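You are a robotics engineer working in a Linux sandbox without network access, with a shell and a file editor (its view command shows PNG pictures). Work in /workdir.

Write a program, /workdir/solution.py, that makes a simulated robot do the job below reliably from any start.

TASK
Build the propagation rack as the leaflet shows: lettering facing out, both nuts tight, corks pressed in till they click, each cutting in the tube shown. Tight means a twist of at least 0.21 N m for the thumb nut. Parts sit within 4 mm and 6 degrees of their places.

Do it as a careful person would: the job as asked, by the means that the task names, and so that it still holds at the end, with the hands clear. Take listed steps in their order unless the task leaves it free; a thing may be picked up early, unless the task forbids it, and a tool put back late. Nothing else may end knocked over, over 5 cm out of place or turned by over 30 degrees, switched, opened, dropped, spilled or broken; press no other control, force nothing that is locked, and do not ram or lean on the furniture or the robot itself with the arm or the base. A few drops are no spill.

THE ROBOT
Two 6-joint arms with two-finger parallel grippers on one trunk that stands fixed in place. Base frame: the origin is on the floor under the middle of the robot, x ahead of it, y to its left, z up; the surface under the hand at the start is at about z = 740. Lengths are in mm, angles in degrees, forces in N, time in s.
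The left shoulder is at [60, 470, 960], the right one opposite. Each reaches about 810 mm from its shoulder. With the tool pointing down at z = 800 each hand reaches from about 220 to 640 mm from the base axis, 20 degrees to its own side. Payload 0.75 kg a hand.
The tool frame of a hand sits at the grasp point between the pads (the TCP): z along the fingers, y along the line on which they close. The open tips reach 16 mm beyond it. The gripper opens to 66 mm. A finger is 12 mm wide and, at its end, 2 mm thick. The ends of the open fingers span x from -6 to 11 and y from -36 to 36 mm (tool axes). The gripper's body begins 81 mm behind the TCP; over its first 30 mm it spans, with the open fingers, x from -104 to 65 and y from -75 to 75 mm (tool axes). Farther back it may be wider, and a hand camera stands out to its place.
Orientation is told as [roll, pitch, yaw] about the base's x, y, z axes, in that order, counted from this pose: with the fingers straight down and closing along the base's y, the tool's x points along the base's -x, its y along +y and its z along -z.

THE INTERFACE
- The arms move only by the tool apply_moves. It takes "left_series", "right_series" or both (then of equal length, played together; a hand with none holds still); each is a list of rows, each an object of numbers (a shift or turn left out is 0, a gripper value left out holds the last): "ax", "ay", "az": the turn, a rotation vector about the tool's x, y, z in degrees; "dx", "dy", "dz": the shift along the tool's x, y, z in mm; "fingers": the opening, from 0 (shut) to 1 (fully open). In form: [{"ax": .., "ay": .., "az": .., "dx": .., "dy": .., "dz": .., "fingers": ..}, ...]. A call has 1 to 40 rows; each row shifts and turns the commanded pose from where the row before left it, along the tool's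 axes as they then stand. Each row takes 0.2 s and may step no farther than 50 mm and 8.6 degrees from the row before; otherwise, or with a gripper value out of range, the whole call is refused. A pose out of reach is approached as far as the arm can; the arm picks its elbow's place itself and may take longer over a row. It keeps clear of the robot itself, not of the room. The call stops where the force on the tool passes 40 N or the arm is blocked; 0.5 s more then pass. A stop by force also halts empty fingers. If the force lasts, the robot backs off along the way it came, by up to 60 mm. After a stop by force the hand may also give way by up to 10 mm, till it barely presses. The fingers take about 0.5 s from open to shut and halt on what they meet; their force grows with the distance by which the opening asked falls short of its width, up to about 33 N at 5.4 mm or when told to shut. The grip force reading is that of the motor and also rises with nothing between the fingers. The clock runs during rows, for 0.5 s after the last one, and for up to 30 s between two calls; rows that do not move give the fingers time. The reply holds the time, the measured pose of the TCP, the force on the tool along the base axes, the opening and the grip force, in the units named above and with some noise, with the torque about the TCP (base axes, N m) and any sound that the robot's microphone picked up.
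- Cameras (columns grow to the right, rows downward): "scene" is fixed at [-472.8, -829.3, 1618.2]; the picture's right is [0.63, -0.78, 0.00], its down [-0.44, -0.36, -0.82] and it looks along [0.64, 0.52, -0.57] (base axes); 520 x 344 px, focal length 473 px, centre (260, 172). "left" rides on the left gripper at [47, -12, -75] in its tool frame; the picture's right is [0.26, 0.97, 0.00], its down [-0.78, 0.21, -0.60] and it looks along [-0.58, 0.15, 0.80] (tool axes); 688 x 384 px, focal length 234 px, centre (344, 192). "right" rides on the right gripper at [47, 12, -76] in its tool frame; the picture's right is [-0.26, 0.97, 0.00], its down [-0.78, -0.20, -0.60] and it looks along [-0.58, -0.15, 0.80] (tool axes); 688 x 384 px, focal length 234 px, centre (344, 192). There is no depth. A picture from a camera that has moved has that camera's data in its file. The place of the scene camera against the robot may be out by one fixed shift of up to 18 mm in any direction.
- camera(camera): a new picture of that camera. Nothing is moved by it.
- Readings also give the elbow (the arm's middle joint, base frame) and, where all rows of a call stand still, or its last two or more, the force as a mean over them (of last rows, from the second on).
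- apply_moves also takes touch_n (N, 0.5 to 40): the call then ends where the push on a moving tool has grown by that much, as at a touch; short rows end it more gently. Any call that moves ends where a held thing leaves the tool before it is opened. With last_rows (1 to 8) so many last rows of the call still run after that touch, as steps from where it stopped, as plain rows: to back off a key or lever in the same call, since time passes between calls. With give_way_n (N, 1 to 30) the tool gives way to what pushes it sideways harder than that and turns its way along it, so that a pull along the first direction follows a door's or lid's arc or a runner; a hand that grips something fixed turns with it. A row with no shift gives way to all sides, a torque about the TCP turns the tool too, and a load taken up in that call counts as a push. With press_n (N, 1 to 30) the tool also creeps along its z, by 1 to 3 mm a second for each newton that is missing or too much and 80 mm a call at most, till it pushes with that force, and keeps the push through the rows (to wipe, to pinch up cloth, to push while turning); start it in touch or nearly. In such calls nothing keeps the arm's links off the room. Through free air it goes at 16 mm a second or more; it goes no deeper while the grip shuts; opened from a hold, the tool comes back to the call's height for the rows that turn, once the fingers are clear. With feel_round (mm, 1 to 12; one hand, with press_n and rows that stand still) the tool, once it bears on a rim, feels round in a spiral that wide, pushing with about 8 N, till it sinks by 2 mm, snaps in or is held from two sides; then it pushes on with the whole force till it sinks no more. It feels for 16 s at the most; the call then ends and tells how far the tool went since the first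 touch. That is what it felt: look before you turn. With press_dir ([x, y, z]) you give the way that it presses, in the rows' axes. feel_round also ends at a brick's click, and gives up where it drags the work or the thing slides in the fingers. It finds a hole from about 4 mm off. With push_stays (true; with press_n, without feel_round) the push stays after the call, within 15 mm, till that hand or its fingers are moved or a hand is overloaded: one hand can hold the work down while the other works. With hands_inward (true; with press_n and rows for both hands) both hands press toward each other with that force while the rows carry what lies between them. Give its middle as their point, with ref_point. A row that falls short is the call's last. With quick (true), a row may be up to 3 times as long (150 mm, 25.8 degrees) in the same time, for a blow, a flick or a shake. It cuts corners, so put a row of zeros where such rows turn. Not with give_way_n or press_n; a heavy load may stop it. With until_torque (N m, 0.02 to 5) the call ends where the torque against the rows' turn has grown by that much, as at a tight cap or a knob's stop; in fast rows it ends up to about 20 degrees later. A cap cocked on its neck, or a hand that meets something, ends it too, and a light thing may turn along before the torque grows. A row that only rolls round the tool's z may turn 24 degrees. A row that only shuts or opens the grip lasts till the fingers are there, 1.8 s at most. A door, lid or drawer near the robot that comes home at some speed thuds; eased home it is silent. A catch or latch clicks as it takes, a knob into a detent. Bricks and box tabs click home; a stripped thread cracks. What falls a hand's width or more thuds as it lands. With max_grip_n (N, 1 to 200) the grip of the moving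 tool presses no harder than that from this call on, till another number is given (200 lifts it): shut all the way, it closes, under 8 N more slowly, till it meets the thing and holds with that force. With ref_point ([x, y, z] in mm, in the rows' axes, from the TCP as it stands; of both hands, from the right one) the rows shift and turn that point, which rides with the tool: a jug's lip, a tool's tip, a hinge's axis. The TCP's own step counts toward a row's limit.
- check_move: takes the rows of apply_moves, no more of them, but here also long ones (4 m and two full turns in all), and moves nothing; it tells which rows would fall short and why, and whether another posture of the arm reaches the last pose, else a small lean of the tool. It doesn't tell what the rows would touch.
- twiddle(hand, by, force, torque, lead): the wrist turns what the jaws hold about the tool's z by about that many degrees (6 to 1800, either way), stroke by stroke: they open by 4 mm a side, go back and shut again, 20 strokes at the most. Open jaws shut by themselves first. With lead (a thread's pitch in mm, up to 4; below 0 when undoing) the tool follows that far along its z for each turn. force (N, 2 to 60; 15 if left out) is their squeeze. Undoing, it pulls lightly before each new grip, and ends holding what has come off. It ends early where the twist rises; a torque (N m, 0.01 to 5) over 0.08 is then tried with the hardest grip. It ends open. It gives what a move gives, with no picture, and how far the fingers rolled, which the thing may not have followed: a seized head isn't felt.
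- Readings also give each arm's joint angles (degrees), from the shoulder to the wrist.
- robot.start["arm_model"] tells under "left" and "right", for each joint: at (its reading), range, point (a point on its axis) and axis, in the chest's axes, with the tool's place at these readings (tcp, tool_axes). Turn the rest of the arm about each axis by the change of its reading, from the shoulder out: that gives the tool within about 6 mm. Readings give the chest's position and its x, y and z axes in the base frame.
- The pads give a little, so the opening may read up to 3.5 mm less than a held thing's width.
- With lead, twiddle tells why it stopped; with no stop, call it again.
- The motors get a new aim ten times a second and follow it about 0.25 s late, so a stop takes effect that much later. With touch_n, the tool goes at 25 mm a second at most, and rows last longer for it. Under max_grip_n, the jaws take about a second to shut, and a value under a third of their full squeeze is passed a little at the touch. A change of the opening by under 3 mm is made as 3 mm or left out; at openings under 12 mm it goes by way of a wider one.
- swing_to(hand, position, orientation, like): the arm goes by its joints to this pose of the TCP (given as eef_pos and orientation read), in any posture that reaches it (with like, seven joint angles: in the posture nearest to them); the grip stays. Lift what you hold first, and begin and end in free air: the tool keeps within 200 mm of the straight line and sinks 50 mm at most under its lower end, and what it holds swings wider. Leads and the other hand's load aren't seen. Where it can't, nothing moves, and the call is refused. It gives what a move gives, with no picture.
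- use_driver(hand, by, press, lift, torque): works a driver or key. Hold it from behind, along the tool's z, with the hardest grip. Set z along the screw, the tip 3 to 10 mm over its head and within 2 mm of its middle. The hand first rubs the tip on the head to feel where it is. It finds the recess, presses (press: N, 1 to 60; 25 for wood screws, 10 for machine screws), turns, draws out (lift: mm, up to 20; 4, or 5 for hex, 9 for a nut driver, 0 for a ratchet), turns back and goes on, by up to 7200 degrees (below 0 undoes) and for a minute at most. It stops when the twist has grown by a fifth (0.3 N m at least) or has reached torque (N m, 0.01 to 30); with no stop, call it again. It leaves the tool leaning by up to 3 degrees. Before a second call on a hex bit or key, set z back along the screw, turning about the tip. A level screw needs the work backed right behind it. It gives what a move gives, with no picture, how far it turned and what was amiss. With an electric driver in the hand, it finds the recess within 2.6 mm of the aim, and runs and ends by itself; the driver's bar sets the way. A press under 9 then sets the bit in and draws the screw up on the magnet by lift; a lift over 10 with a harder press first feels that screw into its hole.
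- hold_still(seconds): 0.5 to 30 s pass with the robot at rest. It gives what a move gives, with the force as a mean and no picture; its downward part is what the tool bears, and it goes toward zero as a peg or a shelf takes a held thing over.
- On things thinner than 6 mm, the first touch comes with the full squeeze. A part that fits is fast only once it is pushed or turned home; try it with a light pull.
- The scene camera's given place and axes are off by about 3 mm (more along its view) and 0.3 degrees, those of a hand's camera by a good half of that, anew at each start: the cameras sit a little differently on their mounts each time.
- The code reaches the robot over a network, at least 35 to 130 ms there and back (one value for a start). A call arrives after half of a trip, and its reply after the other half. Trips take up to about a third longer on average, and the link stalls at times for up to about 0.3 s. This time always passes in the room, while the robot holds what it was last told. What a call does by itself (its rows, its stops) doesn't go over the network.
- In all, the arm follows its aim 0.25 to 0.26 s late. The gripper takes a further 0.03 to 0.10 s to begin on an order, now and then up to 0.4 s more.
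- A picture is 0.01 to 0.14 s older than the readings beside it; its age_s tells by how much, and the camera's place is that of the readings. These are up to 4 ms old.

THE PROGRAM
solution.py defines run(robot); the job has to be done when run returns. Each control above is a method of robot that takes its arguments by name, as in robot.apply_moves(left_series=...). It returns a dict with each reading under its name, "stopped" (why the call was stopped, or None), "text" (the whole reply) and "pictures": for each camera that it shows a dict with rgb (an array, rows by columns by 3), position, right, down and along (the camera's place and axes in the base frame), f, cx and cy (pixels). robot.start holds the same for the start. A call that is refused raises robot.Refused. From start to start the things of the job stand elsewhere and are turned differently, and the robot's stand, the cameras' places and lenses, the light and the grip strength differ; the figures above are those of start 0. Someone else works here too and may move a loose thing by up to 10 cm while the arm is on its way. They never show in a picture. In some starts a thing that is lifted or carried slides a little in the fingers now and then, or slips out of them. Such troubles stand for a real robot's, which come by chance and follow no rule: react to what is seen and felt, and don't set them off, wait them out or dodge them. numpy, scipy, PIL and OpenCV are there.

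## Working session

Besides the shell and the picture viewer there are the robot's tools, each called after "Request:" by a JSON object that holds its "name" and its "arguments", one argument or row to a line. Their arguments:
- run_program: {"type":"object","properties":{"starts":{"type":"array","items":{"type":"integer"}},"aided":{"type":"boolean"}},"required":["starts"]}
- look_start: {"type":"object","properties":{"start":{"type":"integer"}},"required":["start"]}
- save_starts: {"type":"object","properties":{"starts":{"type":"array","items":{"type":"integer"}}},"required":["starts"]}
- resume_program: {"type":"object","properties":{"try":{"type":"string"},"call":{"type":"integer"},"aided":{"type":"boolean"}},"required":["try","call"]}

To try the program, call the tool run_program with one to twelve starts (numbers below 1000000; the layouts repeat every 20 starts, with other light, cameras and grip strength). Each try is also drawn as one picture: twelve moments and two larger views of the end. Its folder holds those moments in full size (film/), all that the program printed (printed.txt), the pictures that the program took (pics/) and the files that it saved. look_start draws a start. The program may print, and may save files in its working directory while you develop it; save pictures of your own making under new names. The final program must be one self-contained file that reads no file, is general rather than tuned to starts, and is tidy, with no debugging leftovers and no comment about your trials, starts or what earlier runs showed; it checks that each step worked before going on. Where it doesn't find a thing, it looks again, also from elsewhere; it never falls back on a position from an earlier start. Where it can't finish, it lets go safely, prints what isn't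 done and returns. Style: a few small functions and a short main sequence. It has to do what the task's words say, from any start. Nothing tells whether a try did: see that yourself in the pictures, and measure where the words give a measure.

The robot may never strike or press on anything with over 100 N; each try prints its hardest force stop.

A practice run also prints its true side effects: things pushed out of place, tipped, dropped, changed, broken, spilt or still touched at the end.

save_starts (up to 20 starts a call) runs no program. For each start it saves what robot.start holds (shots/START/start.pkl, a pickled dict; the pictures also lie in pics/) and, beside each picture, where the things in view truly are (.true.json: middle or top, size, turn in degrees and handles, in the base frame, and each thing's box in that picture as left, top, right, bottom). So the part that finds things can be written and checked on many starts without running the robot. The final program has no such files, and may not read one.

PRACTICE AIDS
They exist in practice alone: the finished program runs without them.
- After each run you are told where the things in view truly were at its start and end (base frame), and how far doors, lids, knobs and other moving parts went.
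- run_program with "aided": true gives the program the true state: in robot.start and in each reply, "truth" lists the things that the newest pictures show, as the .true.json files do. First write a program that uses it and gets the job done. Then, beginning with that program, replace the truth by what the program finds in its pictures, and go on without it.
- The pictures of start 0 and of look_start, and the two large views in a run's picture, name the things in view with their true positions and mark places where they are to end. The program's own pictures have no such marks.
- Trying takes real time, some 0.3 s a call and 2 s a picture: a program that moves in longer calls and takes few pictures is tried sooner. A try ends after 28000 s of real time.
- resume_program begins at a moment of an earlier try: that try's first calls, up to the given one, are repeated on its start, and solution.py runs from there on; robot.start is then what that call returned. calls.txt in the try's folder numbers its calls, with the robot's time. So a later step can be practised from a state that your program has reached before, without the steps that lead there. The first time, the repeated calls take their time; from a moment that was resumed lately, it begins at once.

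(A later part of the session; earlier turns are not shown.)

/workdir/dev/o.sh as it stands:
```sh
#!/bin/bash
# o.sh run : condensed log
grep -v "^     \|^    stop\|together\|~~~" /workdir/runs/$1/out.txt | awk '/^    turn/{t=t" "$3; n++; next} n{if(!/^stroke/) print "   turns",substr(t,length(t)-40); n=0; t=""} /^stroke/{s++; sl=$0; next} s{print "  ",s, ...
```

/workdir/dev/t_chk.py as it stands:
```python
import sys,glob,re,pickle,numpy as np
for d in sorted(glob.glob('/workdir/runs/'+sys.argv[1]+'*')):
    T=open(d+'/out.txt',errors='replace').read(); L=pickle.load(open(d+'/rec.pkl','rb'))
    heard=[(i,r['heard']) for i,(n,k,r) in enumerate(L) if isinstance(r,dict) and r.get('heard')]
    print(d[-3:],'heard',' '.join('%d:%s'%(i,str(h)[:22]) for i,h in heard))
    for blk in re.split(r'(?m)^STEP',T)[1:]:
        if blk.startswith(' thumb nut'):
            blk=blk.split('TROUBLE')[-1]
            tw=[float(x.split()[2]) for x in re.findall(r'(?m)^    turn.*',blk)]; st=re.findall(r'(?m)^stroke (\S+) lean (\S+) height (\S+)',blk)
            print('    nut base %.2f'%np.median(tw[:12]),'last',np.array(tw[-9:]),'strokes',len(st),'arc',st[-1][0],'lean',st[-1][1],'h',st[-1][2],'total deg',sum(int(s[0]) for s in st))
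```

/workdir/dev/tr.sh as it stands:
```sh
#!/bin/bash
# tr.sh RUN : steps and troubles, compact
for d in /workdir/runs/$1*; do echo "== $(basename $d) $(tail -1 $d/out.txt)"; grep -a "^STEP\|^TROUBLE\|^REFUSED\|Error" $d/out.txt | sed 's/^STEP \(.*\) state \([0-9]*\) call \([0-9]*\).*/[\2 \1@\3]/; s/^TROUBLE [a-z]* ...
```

Request:
{"name": "run_program", "arguments": {
  "starts": [401,402,404,408,411,413,415,416,417,400,403,414]
}}

```text
start 401: the program ran to its end; ended at 3110 s after 1792 calls; force stops 0; side effects: none; picture: runs/041_start401/film.png
truly, at the start (base frame, mm): rack base middle [444.0, -90.0, 753.0], turned -90.0 degrees; rack rail middle [320.0, -103.0, 746.0], turned -91.0 degrees; name plate middle [335.0, 255.0, 770.0], turned -90.0 degrees; rack upright middle [495.0, 305.0, 798.0], turned -90.0 degrees; rack upright middle [495.0, 205.0, 798.0], turned -90.0 degrees; rooting tube middle [370.0, -316.0, 804.0], turned -90.0 degrees; green cutting middle [351.0, -282.0, 786.0], turned 156.0 degrees; rooting tube middle [370.0, -372.0, 804.0], turned -90.0 degrees; pink cutting middle [490.0, -316.0, 845.0], turned -90.0 degrees; rooting tube middle [370.0, -428.0, 804.0], turned -90.0 degrees; white cutting middle [490.0, -484.0, 845.0], turned -90.0 degrees; rooting tube middle [370.0, -484.0, 804.0], turned -90.0 degrees; purple cutting middle [490.0, -372.0, 845.0], turned -90.0 degrees; thumb nut middle [438.0, 300.0, 757.0], turned -90.0 degrees; thumb nut middle [438.0, 210.0, 757.0], turned -90.0 degrees; bored cork middle [385.0, 336.0, 760.0], turned -90.0 degrees
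truly, at the end (base frame, mm): rack base middle [444.0, -90.0, 753.0], turned -90.0 degrees; rack rail middle [456.0, -89.0, 833.0], turned -89.0 degrees; name plate middle [409.0, -90.0, 772.0], turned -90.0 degrees; rack upright middle [456.0, 55.0, 800.0], turned -91.0 degrees; rack upright middle [457.0, -235.0, 800.0], turned -92.0 degrees; rooting tube middle [457.0, 1.0, 806.0], turned 15.0 degrees; green cutting middle [493.0, -1.0, 851.0], turned -93.0 degrees; rooting tube middle [457.0, -59.0, 806.0], turned 44.0 degrees; pink cutting middle [493.0, -57.0, 851.0], turned -86.0 degrees; rooting tube middle [458.0, -120.0, 806.0], turned 120.0 degrees; white cutting middle [494.0, -121.0, 851.0], turned -91.0 degrees; rooting tube middle [458.0, -179.0, 806.0], turned 0.0 degrees; purple cutting middle [496.0, -179.0, 853.0], turned -91.0 degrees; thumb nut middle [456.0, 55.0, 847.0], turned -19.0 degrees; thumb nut middle [457.0, -235.0, 847.0], turned -18.0 degrees; bored cork middle [457.0, 1.0, 862.0], turned -29.0 degrees

start 402: the program ran to its end; ended at 3021 s after 1714 calls; force stops 0; side effects: none; picture: runs/041_start402/film.png
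truly, at the start (base frame, mm): rack base middle [522.0, 26.0, 753.0], turned -111.0 degrees; rack rail middle [355.0, 28.0, 746.0], turned -85.0 degrees; name plate middle [385.0, 355.0, 770.0], turned -90.0 degrees; rack upright middle [545.0, 405.0, 798.0], turned -90.0 degrees; rack upright middle [545.0, 305.0, 798.0], turned -90.0 degrees; rooting tube middle [420.0, -216.0, 804.0], turned -90.0 degrees; green cutting middle [540.0, -328.0, 845.0], turned -90.0 degrees; rooting tube middle [420.0, -272.0, 804.0], turned -90.0 degrees; pink cutting middle [540.0, -216.0, 845.0], turned -90.0 degrees; rooting tube middle [420.0, -328.0, 804.0], turned -90.0 degrees; white cutting middle [540.0, -384.0, 845.0], turned -90.0 degrees; rooting tube middle [420.0, -384.0, 804.0], turned -90.0 degrees; purple cutting middle [269.0, -284.0, 742.0], turned 27.0 degrees; thumb nut middle [488.0, 400.0, 757.0], turned -90.0 degrees; thumb nut middle [488.0, 310.0, 757.0], turned -90.0 degrees; bored cork middle [435.0, 436.0, 760.0], turned -90.0 degrees
truly, at the end (base frame, mm): rack base middle [523.0, 26.0, 753.0], turned -112.0 degrees; rack rail middle [533.0, 21.0, 833.0], turned -111.0 degrees; name plate middle [489.0, 39.0, 772.0], turned -111.0 degrees; rack upright middle [587.0, 157.0, 800.0], turned -112.0 degrees; rack upright middle [481.0, -113.0, 800.0], turned -114.0 degrees; rooting tube middle [567.0, 105.0, 806.0], turned 143.0 degrees; green cutting middle [602.0, 93.0, 851.0], turned -109.0 degrees; rooting tube middle [546.0, 49.0, 806.0], turned 24.0 degrees; pink cutting middle [579.0, 35.0, 851.0], turned -112.0 degrees; rooting tube middle [524.0, -7.0, 806.0], turned 20.0 degrees; white cutting middle [557.0, -22.0, 851.0], turned -114.0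 degrees; rooting tube middle [501.0, -62.0, 806.0], turned -110.0 degrees; purple cutting middle [536.0, -75.0, 856.0], turned -111.0 degrees; thumb nut middle [587.0, 157.0, 847.0], turned 10.0 degrees; thumb nut middle [481.0, -113.0, 847.0], turned 126.0 degrees; bored cork middle [524.0, -7.0, 862.0], turned -19.0 degrees

start 404: the program ran to its end; ended at 3292 s after 1849 calls; force stops 0; side effects: none; picture: runs/041_start404/film.png
truly, at the start (base frame, mm): rack base middle [501.0, 39.0, 753.0], turned -88.0 degrees; rack rail middle [361.0, 38.0, 746.0], turned -93.0 degrees; name plate middle [385.0, 355.0, 770.0], turned -90.0 degrees; rack upright middle [628.0, 415.0, 757.0], turned 161.0 degrees; rack upright middle [545.0, 305.0, 798.0], turned -90.0 degrees; rooting tube middle [400.0, -222.0, 804.0], turned -97.0 degrees; green cutting middle [505.0, -348.0, 845.0], turned -97.0 degrees; rooting tube middle [393.0, -278.0, 804.0], turned -97.0 degrees; pink cutting middle [535.0, -266.0, 750.0], turned 173.0 degrees; rooting tube middle [386.0, -333.0, 804.0], turned -97.0 degrees; white cutting middle [498.0, -403.0, 845.0], turned -97.0 degrees; rooting tube middle [379.0, -389.0, 804.0], turned -97.0 degrees; purple cutting middle [603.0, -310.0, 766.0], turned 36.0 degrees; thumb nut middle [488.0, 400.0, 757.0], turned -90.0 degrees; thumb nut middle [488.0, 310.0, 757.0], turned -90.0 degrees; bored cork middle [435.0, 436.0, 760.0], turned -90.0 degrees
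truly, at the end (base frame, mm): rack base middle [501.0, 39.0, 753.0], turned -88.0 degrees; rack rail middle [513.0, 38.0, 833.0], turned -88.0 degrees; name plate middle [465.0, 37.0, 772.0], turned -89.0 degrees; rack upright middle [508.0, 184.0, 800.0], turned 90.0 degrees; rooting tube middle [512.0, 129.0, 806.0], turned -12.0 degrees; green cutting middle [550.0, 128.0, 853.0], turned -91.0 degrees; rooting tube middle [514.0, 69.0, 806.0], turned 15.0 degrees; pink cutting middle [550.0, 73.0, 851.0], turned -84.0 degrees; rooting tube middle [515.0, 9.0, 806.0], turned 33.0 degrees; white cutting middle [552.0, 13.0, 851.0], turned -84.0 degrees; rooting tube middle [517.0, -51.0, 806.0], turned 46.0 degrees; purple cutting middle [554.0, -51.0, 851.0], turned -90.0 degrees; thumb nut middle [508.0, 184.0, 847.0], turned -58.0 degrees; thumb nut middle [517.0, -105.0, 847.0], turned -171.0 degrees; bored cork middle [513.0, 129.0, 862.0], turned -16.0 degrees; bored cork middle [514.0, 69.0, 862.0], turned -25.0 degrees

start 408: the program ran to its end; ended at 3112 s after 1672 calls; force stops 1, the hardest at 40 N; side effects: none; picture: runs/041_start408/film.png
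truly, at the start (base frame, mm): rack base middle [401.0, -56.0, 753.0], turned -93.0 degrees; rack rail middle [260.0, -56.0, 746.0], turned -87.0 degrees; name plate middle [285.0, 255.0, 770.0], turned -90.0 degrees; rack upright middle [445.0, 305.0, 798.0], turned -90.0 degrees; rack upright middle [445.0, 205.0, 798.0], turned -90.0 degrees; rooting tube middle [280.0, -332.0, 804.0], turned -81.0 degrees; green cutting middle [415.0, -424.0, 845.0], turned -81.0 degrees; rooting tube middle [288.0, -387.0, 804.0], turned -81.0 degrees; pink cutting middle [425.0, -269.0, 742.0], turned 100.0 degrees; rooting tube middle [297.0, -442.0, 804.0], turned -81.0 degrees; white cutting middle [463.0, -540.0, 759.0], turned 156.0 degrees; rooting tube middle [305.0, -498.0, 804.0], turned -81.0 degrees; purple cutting middle [490.0, -403.0, 763.0], turned -73.0 degrees; thumb nut middle [388.0, 300.0, 757.0], turned -90.0 degrees; thumb nut middle [388.0, 210.0, 757.0], turned -90.0 degrees; bored cork middle [335.0, 336.0, 760.0], turned -90.0 degrees
truly, at the end (base frame, mm): rack base middle [401.0, -56.0, 753.0], turned -93.0 degrees; rack rail middle [413.0, -55.0, 833.0], turned -93.0 degrees; name plate middle [366.0, -55.0, 772.0], turned -93.0 degrees; rack upright middle [421.0, 88.0, 800.0], turned -95.0 degrees; rack upright middle [405.0, -201.0, 800.0], turned 85.0 degrees; rooting tube middle [419.0, 34.0, 806.0], turned 115.0 degrees; green cutting middle [456.0, 33.0, 851.0], turned -91.0 degrees; rooting tube middle [416.0, -26.0, 806.0], turned 56.0 degrees; pink cutting middle [454.0, -28.0, 853.0], turned -93.0 degrees; rooting tube middle [412.0, -86.0, 806.0], turned 116.0 degrees; white cutting middle [449.0, -94.0, 851.0], turned -103.0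 degrees; rooting tube middle [409.0, -145.0, 806.0], turned 36.0 degrees; purple cutting middle [447.0, -148.0, 853.0], turned -94.0 degrees; thumb nut middle [421.0, 88.0, 847.0], turned 118.0 degrees; thumb nut middle [405.0, -201.0, 847.0], turned -115.0 degrees; bored cork middle [420.0, 34.0, 862.0], turned -3.0 degrees

start 411: the program ran to its end; ended at 3215 s after 1750 calls; force stops 0; side effects: pr green on the floor; picture: runs/041_start411/film.png
truly, at the start (base frame, mm): rack base middle [521.0, -65.0, 753.0], turned 92.0 degrees; rack rail middle [369.0, -79.0, 746.0], turned -94.0 degrees; name plate middle [385.0, 255.0, 770.0], turned -90.0 degrees; rack upright middle [545.0, 305.0, 798.0], turned -90.0 degrees; rack upright middle [545.0, 205.0, 798.0], turned -90.0 degrees; rooting tube middle [411.0, -328.0, 804.0], turned -91.0 degrees; green cutting middle [357.0, -367.0, 765.0], turned -35.0 degrees; rooting tube middle [410.0, -384.0, 804.0], turned -91.0 degrees; pink cutting middle [530.0, -330.0, 845.0], turned -91.0 degrees; rooting tube middle [409.0, -440.0, 804.0], turned -91.0 degrees; white cutting middle [528.0, -498.0, 845.0], turned -91.0 degrees; rooting tube middle [409.0, -496.0, 804.0], turned -91.0 degrees; purple cutting middle [530.0, -386.0, 845.0], turned -91.0 degrees; thumb nut middle [482.0, 267.0, 757.0], turned 91.0 degrees; thumb nut middle [488.0, 210.0, 757.0], turned -90.0 degrees; bored cork middle [435.0, 336.0, 760.0], turned -90.0 degrees
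truly, at the end (base frame, mm): rack base middle [521.0, -65.0, 753.0], turned 92.0 degrees; rack rail middle [509.0, -66.0, 833.0], turned -88.0 degrees; name plate middle [558.0, -63.0, 772.0], turned 92.0 degrees; rack upright middle [506.0, 79.0, 800.0], turned -88.0 degrees; rack upright middle [514.0, -210.0, 800.0], turned 90.0 degrees; rooting tube middle [506.0, 25.0, 806.0], turned 45.0 degrees; green cutting middle [195.0, 1074.0, 2.0], turned 43.0 degrees; rooting tube middle [507.0, -35.0, 806.0], turned 15.0 degrees; pink cutting middle [472.0, -94.0, 850.0], turned 87.0 degrees; white cutting middle [470.0, -34.0, 851.0], turned 87.0 degrees; purple cutting middle [469.0, 27.0, 850.0], turned 86.0 degrees; thumb nut middle [506.0, 79.0, 847.0], turned 80.0 degrees; thumb nut middle [514.0, -210.0, 847.0], turned 110.0 degrees; bored cork middle [505.0, 25.0, 862.0], turned -27.0 degrees; bored cork middle [506.0, -35.0, 862.0], turned 179.0 degrees; bored cork middle [508.0, -95.0, 862.0], turned 173.0 degrees
Stopped, as no grip brings the green cutting to its place. Not done: green cutting.

start 413: the program ran to its end; ended at 3267 s after 1764 calls; force stops 0; side effects: none; picture: runs/041_start413/film.png
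truly, at the start (base frame, mm): rack base middle [417.0, -83.0, 753.0], turned -86.0 degrees; rack rail middle [256.0, -103.0, 746.0], turned -90.0 degrees; name plate middle [279.0, 262.0, 770.0], turned -93.0 degrees; rack upright middle [530.0, 276.0, 748.0], turned -14.0 degrees; rack upright middle [437.0, 204.0, 798.0], turned -93.0 degrees; rooting tube middle [320.0, -316.0, 804.0], turned -90.0 degrees; green cutting middle [440.0, -428.0, 845.0], turned -90.0 degrees; rooting tube middle [320.0, -372.0, 804.0], turned -90.0 degrees; pink cutting middle [440.0, -316.0, 845.0], turned -90.0 degrees; rooting tube middle [320.0, -428.0, 804.0], turned -90.0 degrees; white cutting middle [434.0, -545.0, 759.0], turned 120.0 degrees; rooting tube middle [320.0, -484.0, 804.0], turned -90.0 degrees; purple cutting middle [440.0, -372.0, 845.0], turned -90.0 degrees; thumb nut middle [384.0, 302.0, 757.0], turned -93.0 degrees; thumb nut middle [393.0, 352.0, 757.0], turned -96.0 degrees; bored cork middle [333.0, 341.0, 760.0], turned -93.0 degrees
truly, at the end (base frame, mm): rack base middle [417.0, -83.0, 753.0], turned -86.0 degrees; rack rail middle [430.0, -83.0, 833.0], turned -86.0 degrees; name plate middle [381.0, -86.0, 772.0], turned -86.0 degrees; rack upright middle [420.0, 63.0, 800.0], turned -88.0 degrees; rack upright middle [440.0, -227.0, 800.0], turned -86.0 degrees; rooting tube middle [424.0, 7.0, 806.0], turned 35.0 degrees; green cutting middle [461.0, 3.0, 851.0], turned -96.0 degrees; rooting tube middle [429.0, -52.0, 806.0], turned 37.0 degrees; pink cutting middle [465.0, -53.0, 851.0], turned -90.0 degrees; rooting tube middle [433.0, -112.0, 806.0], turned -71.0 degrees; white cutting middle [470.0, -117.0, 851.0], turned -96.0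 degrees; rooting tube middle [438.0, -172.0, 806.0], turned -10.0 degrees; purple cutting middle [474.0, -169.0, 851.0], turned -85.0 degrees; thumb nut middle [440.0, -227.0, 847.0], turned -179.0 degrees; thumb nut middle [420.0, 63.0, 847.0], turned -33.0 degrees; bored cork middle [425.0, 7.0, 862.0], turned 19.0 degrees

start 415: the program ran to its end; ended at 3142 s after 1713 calls; force stops 0; side effects: none; picture: runs/041_start415/film.png
truly, at the start (base frame, mm): rack base middle [506.0, -34.0, 753.0], turned -93.0 degrees; rack rail middle [382.0, -49.0, 746.0], turned -83.0 degrees; name plate middle [385.0, 305.0, 770.0], turned -90.0 degrees; rack upright middle [653.0, 379.0, 765.0], turned -93.0 degrees; rack upright middle [545.0, 255.0, 798.0], turned -90.0 degrees; rooting tube middle [417.0, -276.0, 804.0], turned -91.0 degrees; green cutting middle [535.0, -389.0, 845.0], turned -91.0 degrees; rooting tube middle [416.0, -332.0, 804.0], turned -91.0 degrees; pink cutting middle [536.0, -277.0, 845.0], turned -91.0 degrees; rooting tube middle [416.0, -388.0, 804.0], turned -91.0 degrees; white cutting middle [534.0, -445.0, 845.0], turned -91.0 degrees; rooting tube middle [415.0, -444.0, 804.0], turned -91.0 degrees; purple cutting middle [536.0, -333.0, 845.0], turned -91.0 degrees; thumb nut middle [488.0, 318.0, 757.0], turned -33.0 degrees; thumb nut middle [485.0, 406.0, 757.0], turned 97.0 degrees; bored cork middle [435.0, 386.0, 760.0], turned -90.0 degrees
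truly, at the end (base frame, mm): rack base middle [506.0, -34.0, 753.0], turned -93.0 degrees; rack rail middle [518.0, -34.0, 833.0], turned -92.0 degrees; name plate middle [471.0, -33.0, 772.0], turned -93.0 degrees; rack upright middle [525.0, 110.0, 800.0], turned 87.0 degrees; rack upright middle [512.0, -179.0, 800.0], turned -93.0 degrees; rooting tube middle [523.0, 57.0, 806.0], turned 28.0 degrees; green cutting middle [559.0, 53.0, 851.0], turned -95.0 degrees; rooting tube middle [520.0, -4.0, 806.0], turned 11.0 degrees; pink cutting middle [558.0, -5.0, 852.0], turned -91.0 degrees; rooting tube middle [518.0, -64.0, 806.0], turned 26.0 degrees; white cutting middle [556.0, -64.0, 853.0], turned -91.0 degrees; rooting tube middle [516.0, -124.0, 806.0], turned -122.0 degrees; purple cutting middle [554.0, -126.0, 853.0], turned -94.0 degrees; thumb nut middle [512.0, -179.0, 847.0], turned -60.0 degrees; thumb nut middle [525.0, 110.0, 847.0], turned -167.0 degrees; bored cork middle [523.0, 57.0, 862.0], turned -13.0 degrees

start 416: the program ran to its end; ended at 3357 s after 1927 calls; force stops 0; side effects: none; picture: runs/041_start416/film.png
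truly, at the start (base frame, mm): rack base middle [466.0, -122.0, 753.0], turned -107.0 degrees; rack rail middle [309.0, -129.0, 746.0], turned -91.0 degrees; name plate middle [335.0, 205.0, 770.0], turned -90.0 degrees; rack upright middle [495.0, 255.0, 798.0], turned -90.0 degrees; rack upright middle [495.0, 155.0, 798.0], turned -90.0 degrees; rooting tube middle [351.0, -370.0, 804.0], turned -92.0 degrees; green cutting middle [466.0, -487.0, 845.0], turned -92.0 degrees; rooting tube middle [349.0, -426.0, 804.0], turned -92.0 degrees; pink cutting middle [471.0, -375.0, 845.0], turned -92.0 degrees; rooting tube middle [347.0, -482.0, 804.0], turned -92.0 degrees; white cutting middle [464.0, -543.0, 845.0], turned -92.0 degrees; rooting tube middle [344.0, -538.0, 804.0], turned -92.0 degrees; purple cutting middle [468.0, -431.0, 845.0], turned -92.0 degrees; thumb nut middle [431.0, 224.0, 757.0], turned -87.0 degrees; thumb nut middle [438.0, 160.0, 757.0], turned -90.0 degrees; bored cork middle [385.0, 286.0, 760.0], turned -90.0 degrees
truly, at the end (base frame, mm): rack base middle [466.0, -122.0, 753.0], turned -107.0 degrees; rack rail middle [477.0, -126.0, 833.0], turned -107.0 degrees; name plate middle [432.0, -111.0, 772.0], turned -107.0 degrees; rack upright middle [520.0, 13.0, 800.0], turned -107.0 degrees; rack upright middle [436.0, -264.0, 800.0], turned 72.0 degrees; rooting tube middle [505.0, -39.0, 806.0], turned 28.0 degrees; green cutting middle [540.0, -50.0, 851.0], turned -106.0 degrees; rooting tube middle [487.0, -97.0, 806.0], turned 45.0 degrees; pink cutting middle [523.0, -106.0, 851.0], turned -105.0 degrees; rooting tube middle [470.0, -154.0, 806.0], turned -62.0 degrees; white cutting middle [505.0, -162.0, 851.0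], turned -103.0 degrees; rooting tube middle [452.0, -212.0, 806.0], turned 27.0 degrees; purple cutting middle [488.0, -222.0, 853.0], turned -106.0 degrees; thumb nut middle [520.0, 13.0, 847.0], turned 4.0 degrees; thumb nut middle [436.0, -264.0, 847.0], turned -1.0 degrees; bored cork middle [506.0, -40.0, 862.0], turned 149.0 degrees

start 417: the program ran to its end; ended at 3034 s after 1692 calls; force stops 0; side effects: none; picture: runs/041_start417/film.png
truly, at the start (base frame, mm): rack base middle [511.0, 36.0, 753.0], turned -93.0 degrees; rack rail middle [401.0, 49.0, 746.0], turned -95.0 degrees; name plate middle [385.0, 355.0, 770.0], turned -90.0 degrees; rack upright middle [630.0, 467.0, 748.0], turned -146.0 degrees; rack upright middle [545.0, 305.0, 798.0], turned -90.0 degrees; rooting tube middle [400.0, -221.0, 804.0], turned -95.0 degrees; green cutting middle [378.0, -240.0, 742.0], turned 162.0 degrees; rooting tube middle [395.0, -277.0, 804.0], turned -95.0 degrees; pink cutting middle [519.0, -231.0, 845.0], turned -95.0 degrees; rooting tube middle [390.0, -333.0, 804.0], turned -95.0 degrees; white cutting middle [504.0, -399.0, 845.0], turned -95.0 degrees; rooting tube middle [385.0, -388.0, 804.0], turned -95.0 degrees; purple cutting middle [514.0, -287.0, 845.0], turned -95.0 degrees; thumb nut middle [487.0, 350.0, 757.0], turned 14.0 degrees; thumb nut middle [488.0, 284.0, 757.0], turned -21.0 degrees; bored cork middle [435.0, 436.0, 760.0], turned -90.0 degrees
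truly, at the end (base frame, mm): rack base middle [511.0, 36.0, 753.0], turned -93.0 degrees; rack rail middle [524.0, 34.0, 833.0], turned -92.0 degrees; name plate middle [476.0, 37.0, 772.0], turned -93.0 degrees; rack upright middle [529.0, 180.0, 800.0], turned -94.0 degrees; rack upright middle [517.0, -109.0, 800.0], turned -94.0 degrees; rooting tube middle [526.0, 65.0, 806.0], turned 11.0 degrees; pink cutting middle [563.0, 62.0, 851.0], turned -94.0 degrees; rooting tube middle [523.0, 5.0, 806.0], turned 10.0 degrees; white cutting middle [560.0, 2.0, 851.0], turned -94.0 degrees; rooting tube middle [520.0, -55.0, 806.0], turned 27.0 degrees; purple cutting middle [558.0, -56.0, 853.0], turned -93.0 degrees; thumb nut middle [517.0, -109.0, 847.0], turned -97.0 degrees; bored cork middle [524.0, 4.0, 862.0], turned -33.0 degrees; bored cork middle [521.0, -55.0, 862.0], turned 94.0 degrees; cuttings board middle [453.0, -310.0, 772.0], turned -95.0 degrees; fittings board middle [470.0, 355.0, 752.0], turned -90.0 degrees

start 400: the program ran to its end; ended at 2636 s after 1521 calls; force stops 1, the hardest at 40 N; side effects: none; picture: runs/041_start400/film.png
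truly, at the start (base frame, mm): rack base middle [401.0, -90.0, 753.0], turned -86.0 degrees; rack rail middle [258.0, -56.0, 746.0], turned -96.0 degrees; name plate middle [285.0, 255.0, 770.0], turned -90.0 degrees; rack upright middle [445.0, 305.0, 798.0], turned -90.0 degrees; rack upright middle [445.0, 205.0, 798.0], turned -90.0 degrees; rooting tube middle [305.0, -326.0, 804.0], turned -90.0 degrees; green cutting middle [426.0, -437.0, 845.0], turned -90.0 degrees; rooting tube middle [306.0, -382.0, 804.0], turned -90.0 degrees; pink cutting middle [425.0, -325.0, 845.0], turned -90.0 degrees; rooting tube middle [306.0, -438.0, 804.0], turned -90.0 degrees; white cutting middle [426.0, -493.0, 845.0], turned -90.0 degrees; rooting tube middle [306.0, -494.0, 804.0], turned -90.0 degrees; purple cutting middle [425.0, -381.0, 845.0], turned -90.0 degrees; thumb nut middle [388.0, 263.0, 757.0], turned -89.0 degrees; thumb nut middle [268.0, 181.0, 757.0], turned -69.0 degrees; bored cork middle [335.0, 336.0, 760.0], turned -90.0 degrees
truly, at the end (base frame, mm): rack base middle [402.0, -90.0, 753.0], turned -86.0 degrees; rack rail middle [414.0, -88.0, 833.0], turned -86.0 degrees; name plate middle [366.0, -92.0, 772.0], turned -86.0 degrees; rack upright middle [405.0, 55.0, 800.0], turned -88.0 degrees; rack upright middle [423.0, -234.0, 800.0], turned 93.0 degrees; rooting tube middle [408.0, 1.0, 806.0], turned 42.0 degrees; green cutting middle [426.0, -437.0, 845.0], turned -90.0 degrees; rooting tube middle [411.0, -60.0, 806.0], turned 60.0 degrees; pink cutting middle [425.0, -325.0, 845.0], turned -90.0 degrees; rooting tube middle [415.0, -119.0, 806.0], turned -52.0 degrees; white cutting middle [426.0, -493.0, 845.0], turned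 -90.0 degrees; rooting tube middle [419.0, -179.0, 806.0], turned 3.0 degrees; purple cutting middle [425.0, -381.0, 845.0], turned -90.0 degrees; thumb nut middle [405.0, 55.0, 847.0], turned 129.0 degrees; thumb nut middle [423.0, -234.0, 847.0], turned 131.0 degrees; bored cork middle [323.0, 342.0, 760.0], turned -92.0 degrees
Stopped, as index -1 is out of bounds for axis 0 with size 0. Not done: cork, cork, cork, green cutting, pink cutting, white cutting, purple cutting.

start 403: the program ran to its end; ended at 3259 s after 1831 calls; force stops 0; side effects: none; picture: runs/041_start403/film.png
truly, at the start (base frame, mm): rack base middle [458.0, -40.0, 753.0], turned -84.0 degrees; rack rail middle [320.0, -35.0, 746.0], turned -94.0 degrees; name plate middle [335.0, 305.0, 770.0], turned -90.0 degrees; rack upright middle [589.0, 387.0, 748.0], turned -5.0 degrees; rack upright middle [495.0, 255.0, 798.0], turned -90.0 degrees; rooting tube middle [330.0, -279.0, 804.0], turned -86.0 degrees; green cutting middle [458.0, -381.0, 845.0], turned -86.0 degrees; rooting tube middle [334.0, -335.0, 804.0], turned -86.0 degrees; pink cutting middle [449.0, -270.0, 845.0], turned -86.0 degrees; rooting tube middle [338.0, -391.0, 804.0], turned -86.0 degrees; white cutting middle [462.0, -437.0, 845.0], turned -86.0 degrees; rooting tube middle [343.0, -447.0, 804.0], turned -86.0 degrees; purple cutting middle [453.0, -326.0, 845.0], turned -86.0 degrees; thumb nut middle [438.0, 350.0, 757.0], turned -90.0 degrees; thumb nut middle [438.0, 260.0, 757.0], turned -90.0 degrees; bored cork middle [385.0, 386.0, 760.0], turned -90.0 degrees
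truly, at the end (base frame, mm): rack base middle [458.0, -40.0, 753.0], turned -84.0 degrees; rack rail middle [471.0, -40.0, 833.0], turned -84.0 degrees; name plate middle [423.0, -44.0, 772.0], turned -84.0 degrees; rack upright middle [455.0, 106.0, 800.0], turned 94.0 degrees; rack upright middle [486.0, -183.0, 800.0], turned 94.0 degrees; rooting tube middle [462.0, 50.0, 806.0], turned 16.0 degrees; green cutting middle [499.0, 53.0, 851.0], turned -86.0 degrees; rooting tube middle [468.0, -9.0, 806.0], turned 19.0 degrees; pink cutting middle [505.0, -4.0, 851.0], turned -83.0 degrees; rooting tube middle [475.0, -69.0, 806.0], turned 50.0 degrees; white cutting middle [512.0, -65.0, 853.0], turned -85.0 degrees; rooting tube middle [481.0, -128.0, 806.0], turned -110.0 degrees; purple cutting middle [517.0, -126.0, 851.0], turned -86.0 degrees; thumb nut middle [455.0, 106.0, 847.0], turned 128.0 degrees; thumb nut middle [486.0, -183.0, 847.0], turned -7.0 degrees; bored cork middle [463.0, 50.0, 862.0], turned 22.0 degrees

start 414: the program ran to its end; ended at 2956 s after 1675 calls; force stops 0; side effects: none; picture: runs/041_start414/film.png
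truly, at the start (base frame, mm): rack base middle [502.0, 33.0, 753.0], turned -86.0 degrees; rack rail middle [353.0, 22.0, 746.0], turned -101.0 degrees; name plate middle [385.0, 355.0, 770.0], turned -90.0 degrees; rack upright middle [545.0, 405.0, 798.0], turned -90.0 degrees; rack upright middle [545.0, 305.0, 798.0], turned -90.0 degrees; rooting tube middle [411.0, -231.0, 804.0], turned -89.0 degrees; green cutting middle [704.0, -386.0, 759.0], turned -171.0 degrees; rooting tube middle [413.0, -287.0, 804.0], turned -89.0 degrees; pink cutting middle [531.0, -228.0, 845.0], turned -89.0 degrees; rooting tube middle [414.0, -343.0, 804.0], turned -89.0 degrees; white cutting middle [535.0, -396.0, 845.0], turned -89.0 degrees; rooting tube middle [416.0, -399.0, 804.0], turned -89.0 degrees; purple cutting middle [532.0, -284.0, 845.0], turned -89.0 degrees; thumb nut middle [488.0, 400.0, 757.0], turned -90.0 degrees; thumb nut middle [488.0, 310.0, 757.0], turned -90.0 degrees; bored cork middle [435.0, 436.0, 760.0], turned -90.0 degrees
truly, at the end (base frame, mm): rack base middle [502.0, 33.0, 753.0], turned -86.0 degrees; rack rail middle [514.0, 33.0, 833.0], turned -85.0 degrees; name plate middle [467.0, 29.0, 772.0], turned -86.0 degrees; rack upright middle [525.0, -111.0, 800.0], turned -87.0 degrees; green cutting middle [544.0, 126.0, 851.0], turned -85.0 degrees; rooting tube middle [513.0, 63.0, 806.0], turned 19.0 degrees; pink cutting middle [550.0, 63.0, 851.0], turned -89.0 degrees; rooting tube middle [518.0, 4.0, 806.0], turned 19.0 degrees; white cutting middle [554.0, 8.0, 851.0], turned -84.0 degrees; rooting tube middle [523.0, -56.0, 806.0], turned 51.0 degrees; purple cutting middle [559.0, -53.0, 851.0], turned -85.0 degrees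; thumb nut middle [525.0, -111.0, 847.0], turned -161.0 degrees; bored cork middle [508.0, 123.0, 862.0], turned 6.0 degrees; bored cork middle [513.0, 63.0, 862.0], turned -23.0 degrees; bored cork middle [518.0, 4.0, 862.0], turned -41.0 degrees; bored cork middle [523.0, -56.0, 862.0], turned -146.0 degrees
```

```bash
cd /workdir; dev/tr.sh 041 | sed 's/\[\([0-9]*\) \([a-z]*\)@[0-9]*\]/\1/g' | cut -c1-420; python3 dev/t_chk.py 041 | cut -c1-200
```

```text
== 041_start400 cpu 124.2 calls 1521
 1 2 3 4 5 6 7 8 9 10 11 REFUSED swing_to it found no way there; nothing moved 12 !cork lost x2 IndexError: index -1 is out of bounds for axis 0 with size 0
== 041_start401 cpu 123.5 calls 1792
 1 2 3 4 5 !nut lost 6 7 8 9 10 11 12 13 14 15 16 17 18
== 041_start402 cpu 117.1 calls 1714
 1 2 3 4 5 6 7 8 9 10 11 12 13 14 15 !right arm cannot reach there 16 17 18
== 041_start403 cpu 132.5 calls 1831
 1 2 3 !upright lost 4 5 6 7 8 9 10 11 12 13 14 15 16 17 18
== 041_start404 cpu 141.7 calls 1849
 1 2 3 4 5 6 7 !tube does not go in 8 9 10 11 REFUSED swing_to it found no way there; nothing moved 12 !cork lost 13 14 15 16 17 18
== 041_start408 cpu 135.7 calls 1672
 1 2 3 4 !right arm was stopped: the held thing left the tool 5 6 7 8 9 10 11 REFUSED swing_to it found no way there; nothing moved !right arm was stopped: the force on the tool passed its limit at 40 N (the readings are f REFUSED apply_moves row 1 steps farther than a row can; nothing moved TROUBLE cork row 1 steps farther than a row can; nothing moved 12 13 14 15 16 17 18
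== 041_start411 cpu 150.9 calls 1750
 1 2 3 4 !rail lost 5 6 7 8 9 10 11 12 13 14 15 16 17 !right arm cannot reach there 18 TROUBLE green no grip brings the green to its place x12
== 041_start413 cpu 161.9 calls 1764
 1 2 3 4 5 6 !left arm was stopped: the held thing left the tool 7 8 9 10 11 !cork lost 12 !cork lost 13 14 15 16 17 18
== 041_start414 cpu 120.1 calls 1675
 1 2 3 4 5 6 7 8 9 10 11 12 13 14 15 16 17 18 !green lost
== 041_start415 cpu 119.8 calls 1713
 1 2 3 4 5 6 7 8 9 10 11 12 13 14 15 16 17 18
== 041_start416 cpu 143.8 calls 1927
 1 2 !upright lost 3 4 5 6 7 8 9 10 11 12 !left arm cannot reach there 13 14 15 16 17 18
== 041_start417 cpu 124.2 calls 1692
 1 2 3 4 5 6 7 8 9 10 11 12 13 14 15 16 17 18
400 heard 1304:snap
    nut base 0.12 last [0.14 0.15 0.18 0.13 0.12 0.13 0.28 0.36 0.47] strokes 7 arc 328 lean 0.0 h -0.55 total deg 2296
    nut base 0.12 last [0.15 0.13 0.16 0.12 0.17 0.15 0.36 0.42 0.48] strokes 19 arc 112 lean 12.0 h -0.89 total deg 2184
401 heard 1322:snap 1391:snap 1457:snap 1529:snap
    nut base 0.17 last [0.14 0.14 0.14 0.2  0.18 0.17 0.35 0.49 0.47] strokes 14 arc 172 lean 12.0 h 0.66 total deg 2348
    nut base 0.11 last [0.1  0.09 0.1  0.12 0.13 0.13 0.19 0.45 0.43] strokes 20 arc 116 lean 0.0 h -0.12 total deg 2300
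402 heard 1189:snap 1264:snap 1331:snap 1400:snap
    nut base 0.15 last [0.05 0.07 0.08 0.04 0.25 0.16 0.07 0.44 0.49] strokes 20 arc 116 lean 20.0 h 1.22 total deg 2320
    nut base 0.12 last [0.15 0.13 0.17 0.12 0.29 0.34 0.39 0.37 0.52] strokes 7 arc 328 lean 0.0 h -0.15 total deg 2296
403 heard 1362:snap 1435:snap 1507:snap 1577:snap
    nut base 0.14 last [0.11 0.19 0.12 0.12 0.11 0.28 0.28 0.42 0.44] strokes 7 arc 328 lean 0.0 h 0.06 total deg 2296
    nut base 0.15 last [0.23 0.23 0.18 0.18 0.17 0.28 0.23 0.6  0.62] strokes 23 arc 96 lean 20.0 h -0.4 total deg 2316
404 heard 1329:snap 1417:snap 1483:snap 1549:snap
    nut base 0.13 last [0.16 0.14 0.07 0.15 0.31 0.23 0.35 0.45 0.53] strokes 7 arc 328 lean 0.0 h 0.21 total deg 2300
    nut base 0.11 last [0.12 0.12 0.04 0.09 0.21 0.27 0.18 0.49 0.45] strokes 14 arc 164 lean 12.0 h 1.13 total deg 2260
408 heard 305:thud 1166:snap 1231:snap 1297:snap 1361:snap
    nut base 0.14 last [0.16 0.15 0.13 0.17 0.14 0.15 0.2  0.4  0.46] strokes 7 arc 328 lean 0.0 h 0.08 total deg 2296
    nut base 0.12 last [0.1  0.22 0.29 0.32 0.34 0.33 0.2  0.52 0.65] strokes 7 arc 328 lean 0.0 h 0.23 total deg 2296
411 heard 1248:snap 1319:snap 1391:snap 1458:snap 1749:thud, thud, thud, thud
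    nut base 0.16 last [0.19 0.16 0.24 0.15 0.26 0.36 0.4  0.45 0.48] strokes 18 arc 128 lean 12.0 h -0.11 total deg 2300
    nut base 0.13 last [0.11 0.13 0.2  0.16 0.18 0.19 0.29 0.41 0.48] strokes 7 arc 328 lean 0.0 h -0.79 total deg 2296
413 heard 1269:snap 1355:snap 1425:snap 1494:snap
    nut base 0.15 last [0.15 0.14 0.16 0.15 0.13 0.17 0.19 0.39 0.51] strokes 7 arc 328 lean 0.0 h 1.69 total deg 2296
    nut base 0.15 last [0.23 0.08 0.16 0.12 0.16 0.13 0.34 0.4  0.51] strokes 21 arc 104 lean 12.0 h -0.26 total deg 2280
414 heard 1179:snap 1251:snap 1319:snap 1385:snap
    nut base 0.14 last [0.1  0.11 0.16 0.08 0.14 0.18 0.21 0.47 0.56] strokes 7 arc 328 lean 0.0 h -0.23 total deg 2296
    nut base 0.15 last [0.09 0.14 0.1  0.11 0.15 0.15 0.4  0.41 0.49] strokes 18 arc 120 lean 12.0 h 0.22 total deg 2188
415 heard 1248:snap 1316:snap 1396:snap 1457:snap
    nut base 0.12 last [0.19 0.17 0.07 0.07 0.1  0.24 0.32 0.39 0.44] strokes 15 arc 152 lean 12.0 h 0.42 total deg 2276
    nut base 0.13 last [0.18 0.13 0.19 0.16 0.2  0.24 0.32 0.38 0.45] strokes 9 arc 328 lean 0.0 h -0.55 total deg 2300
416 heard 1442:snap 1534:snap 1599:snap 1671:snap
    nut base 0.07 last [ 0.3   0.25 -0.09 -0.05 -0.05  0.15  0.23  0.38  0.4 ] strokes 23 arc 100 lean 28.0 h -0.38 total deg 2300
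    nut base 0.13 last [0.1  0.08 0.11 0.17 0.18 0.15 0.16 0.39 0.44] strokes 7 arc 328 lean 0.0 h -1.07 total deg 2300
417 heard 1214:snap 1290:snap 1355:snap 1421:snap
    nut base 0.14 last [0.14 0.16 0.08 0.12 0.17 0.13 0.31 0.37 0.49] strokes 7 arc 328 lean 0.0 h 0.81 total deg 2296
    nut base 0.15 last [0.13 0.18 0.15 0.17 0.13 0.32 0.37 0.43 0.5 ] strokes 17 arc 128 lean 12.0 h 0.75 total deg 2196
```

```bash
cd /workdir; dev/o.sh 041_start400 170 | awk '/STEP cork/{c++} c>=1' | cut -c1-190 | tail -70
```

```text
STEP cork state 11 call 1222 t 2163
  plan cork 3.31 inf
take cork right lean 29.94 width 30.0
    settled 50.51 [ 0.2   0.76  0.    0.01 -0.    0.1 ]
  shut [-0.02 -0.6   0.61  0.52 -0.47 -0.08] 27.9
  slid? [-2.9   1.    1.53 -0.18 -1.52  0.1 ] 0.39
REFUSED swing_to it found no way there; nothing moved
    settled 29.45 [-2.77  0.68  1.61  0.02  0.04  0.04]
  worked 0.04 2
  on rack cork [ 0.9   0.9  -0.06 -0.04  0.   -0.43]
  on rack cork [ 1.07  1.04  0.31 -0.1   0.21 -0.43]
    settled 3.55 [-1.55  0.19 -0.    0.07 -0.09 -0.12]
   push 32.0 [-1.9 -3.1 22.7] -3.39
STEP cork state 12 call 1306 t 2301
  plan cork 3.7 inf
TROUBLE cork the cork is not where it was
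fit cork [328.98 230.8  759.62] 0.27 0.0 0.0 [0.]
fit cork [329.02 230.64 759.94] 0.26 0.0 0.0 [0.]
fit cork [329.35 176.64 759.97] 0.26 0.0 0.0 [0.]
fit cork [328.92 231.16 760.11] 0.26 0.74 86.56 [0.74]
  plan cork 3.67 inf
TROUBLE cork the cork is not where it was
fit cork [328.92 231.16 760.11] 0.26 0.0 0.0 [0.]
fit cork [329.02 230.64 759.94] 0.26 0.0 0.0 [0.]
fit cork [329.35 176.64 759.97] 0.26 0.0 0.0 [0.]
fit cork [332.08 228.98 761.4 ] 0.28 0.12 102.16 [0.09]
fit cork [329.39 176.75 760.07] 0.27 0.03 98.9 [0.03]
fit cork [287.32  43.52 750.65] 0.0 0.11 21.75 [0.11 0.06 0.18 0.17 0.12 0.1  0.08 0.09 0.09 0.07 0.07 0.1  0.06 0.13 0.17 0.16 0.13 0.12 0.15 0.11 0.12 0.11 0.09 0.07 0.
fit cork [ 436.4  -198.46  850.61] 89.87 0.16 169.19 [ 0.06  0.09  0.15  0.16  0.07  0.11  0.13  0.14  0.04 -0.1   0.14  0.11  0.14  0.15  0.16  0.11  0.12  0.13  0.15  0
fit cork [ 396.33 -142.07  847.49] 0.02 0.17 282.09 [0.17 0.14 0.14 0.21 0.14 0.14 0.15 0.16 0.12 0.13 0.11 0.12 0.14 0.14 0.15 0.13 0.15 0.14 0.12 0.14 0.12 0.13 0.12 0.
fit cork [318.19 253.35 761.47] 0.03 0.31 74.85 [0.31 0.23 0.28 0.24 0.27 0.28 0.31 0.32 0.28 0.18 0.28 0.31 0.31 0.26 0.21 0.22 0.21 0.33 0.33 0.24 0.21 0.2  0.24 0.28 0
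Traceback (most recent call last):
  File "solution.py", line 2095, in run
    build(world, seat)
  File "solution.py", line 2063, in build
    recover(world, seat, trouble)
  File "solution.py", line 2052, in recover
    find_all(world, [])
  File "solution.py", line 1370, in find_all
    for shot in look_at(world, np.array([x, y, TABLE]), 2, 290)], top=110)
  File "solution.py", line 1337, in look_at
    shots += view(world, arm, place + ring(30, 0), [shot.eye for shot in shots], None, distance, 50)
  File "solution.py", line 979, in view
    return [Shot(arm)]
  File "solution.py", line 575, in __init__
    self.white = np.percentile(self.rgb[::4, ::4][self.free()[::4, ::4]].mean(1), 85)
IndexError: index -1 is out of bounds for axis 0 with size 0

cpu 124.2 calls 1521
```

```bash
cd /workdir; dev/o.sh 041_start411 170 | awk '/STEP green/{c++} c>=1' | cut -c1-150 | head -70; ls runs/041_start411/snap | tail -30
```

```text
STEP green cutting state 18 call 1702 t 3091
  rake 1.82 inf
  two relays
  plan green cutting inf 4.52
take green cutting right lean 11.61 width 6.4
    settled 50.77 [ 0.56  0.19  0.    0.32 -0.24  0.07]
  shut [ 0.23  0.12  1.05  0.22  0.21 -0.27] 5.7
take green cutting left lean 83.6 width 6.4
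    settled 50.16 [-1.74  0.75  0.   -0.19 -0.26  0.13]
  shut [-0.32  1.14  1.15 -0.24 -0.    0.05] 5.7
  two relays
  plan green cutting inf inf
TROUBLE green cutting no grip brings the green cutting to its place
  two relays
  plan green cutting inf inf
TROUBLE green cutting no grip brings the green cutting to its place
  two relays
  plan green cutting inf inf
TROUBLE green cutting no grip brings the green cutting to its place
  two relays
  plan green cutting inf inf
TROUBLE green cutting no grip brings the green cutting to its place
  two relays
  plan green cutting inf inf
TROUBLE green cutting no grip brings the green cutting to its place
  two relays
  plan green cutting inf inf
TROUBLE green cutting no grip brings the green cutting to its place
  two relays
  plan green cutting inf inf
TROUBLE green cutting no grip brings the green cutting to its place
  two relays
  plan green cutting inf inf
TROUBLE green cutting no grip brings the green cutting to its place
  two relays
  plan green cutting inf inf
TROUBLE green cutting no grip brings the green cutting to its place
  two relays
  plan green cutting inf inf
TROUBLE green cutting no grip brings the green cutting to its place
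  two relays
  plan green cutting inf inf
TROUBLE green cutting no grip brings the green cutting to its place
  two relays
  plan green cutting inf inf
TROUBLE green cutting no grip brings the green cutting to its place
Traceback (most recent call last):
  File "solution.py", line 2095, in run
    build(world, seat)
  File "solution.py", line 2074, in build
    raise trouble
  File "solution.py", line 2065, in build
    install(world, seat)
  File "solution.py", line 1850, in install
    fetch(world, part, seat.goal(), height)
  File "solution.py", line 1727, in fetch
    first, stop, second = plan(world, thing, goal, lift)
  File "solution.py", line 1571, in plan
    raise Trouble("no grip brings the %s to its place" % thing.name)
<run_path>.Trouble: no grip brings the green cutting to its place

  slid? [-0.82  0.15  1.32 -0.01  0.12 -0.  ] 0.55
    settled 29.36 [-0.6  -0.83 -0.    0.   -0.   -0.12]
  down [ 0.12 -0.38 -1.5   0.02 -0.    0.07]
cpu 150.9 calls 1750
040_seated_tube.png
041_take_cork.png
042_up_cork.png
043_seated_cork.png
044_take_cork.png
045_up_cork.png
046_seated_cork.png
047_take_cork.png
048_up_cork.png
049_seated_cork.png
050_take_cork.png
051_up_cork.png
052_seated_cork.png
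053_take_purple_cutting.png
054_up_purple_cutting.png
055_in_purple_cutting.png
056_seated_purple_cutting.png
057_take_white_cutting.png
058_up_white_cutting.png
059_in_white_cutting.png
060_seated_white_cutting.png
061_take_pink_cutting.png
062_up_pink_cutting.png
063_take_pink_cutting.png
064_take_pink_cutting.png
065_up_pink_cutting.png
066_in_pink_cutting.png
067_seated_pink_cutting.png
068_take_green_cutting.png
069_take_green_cutting.png
```

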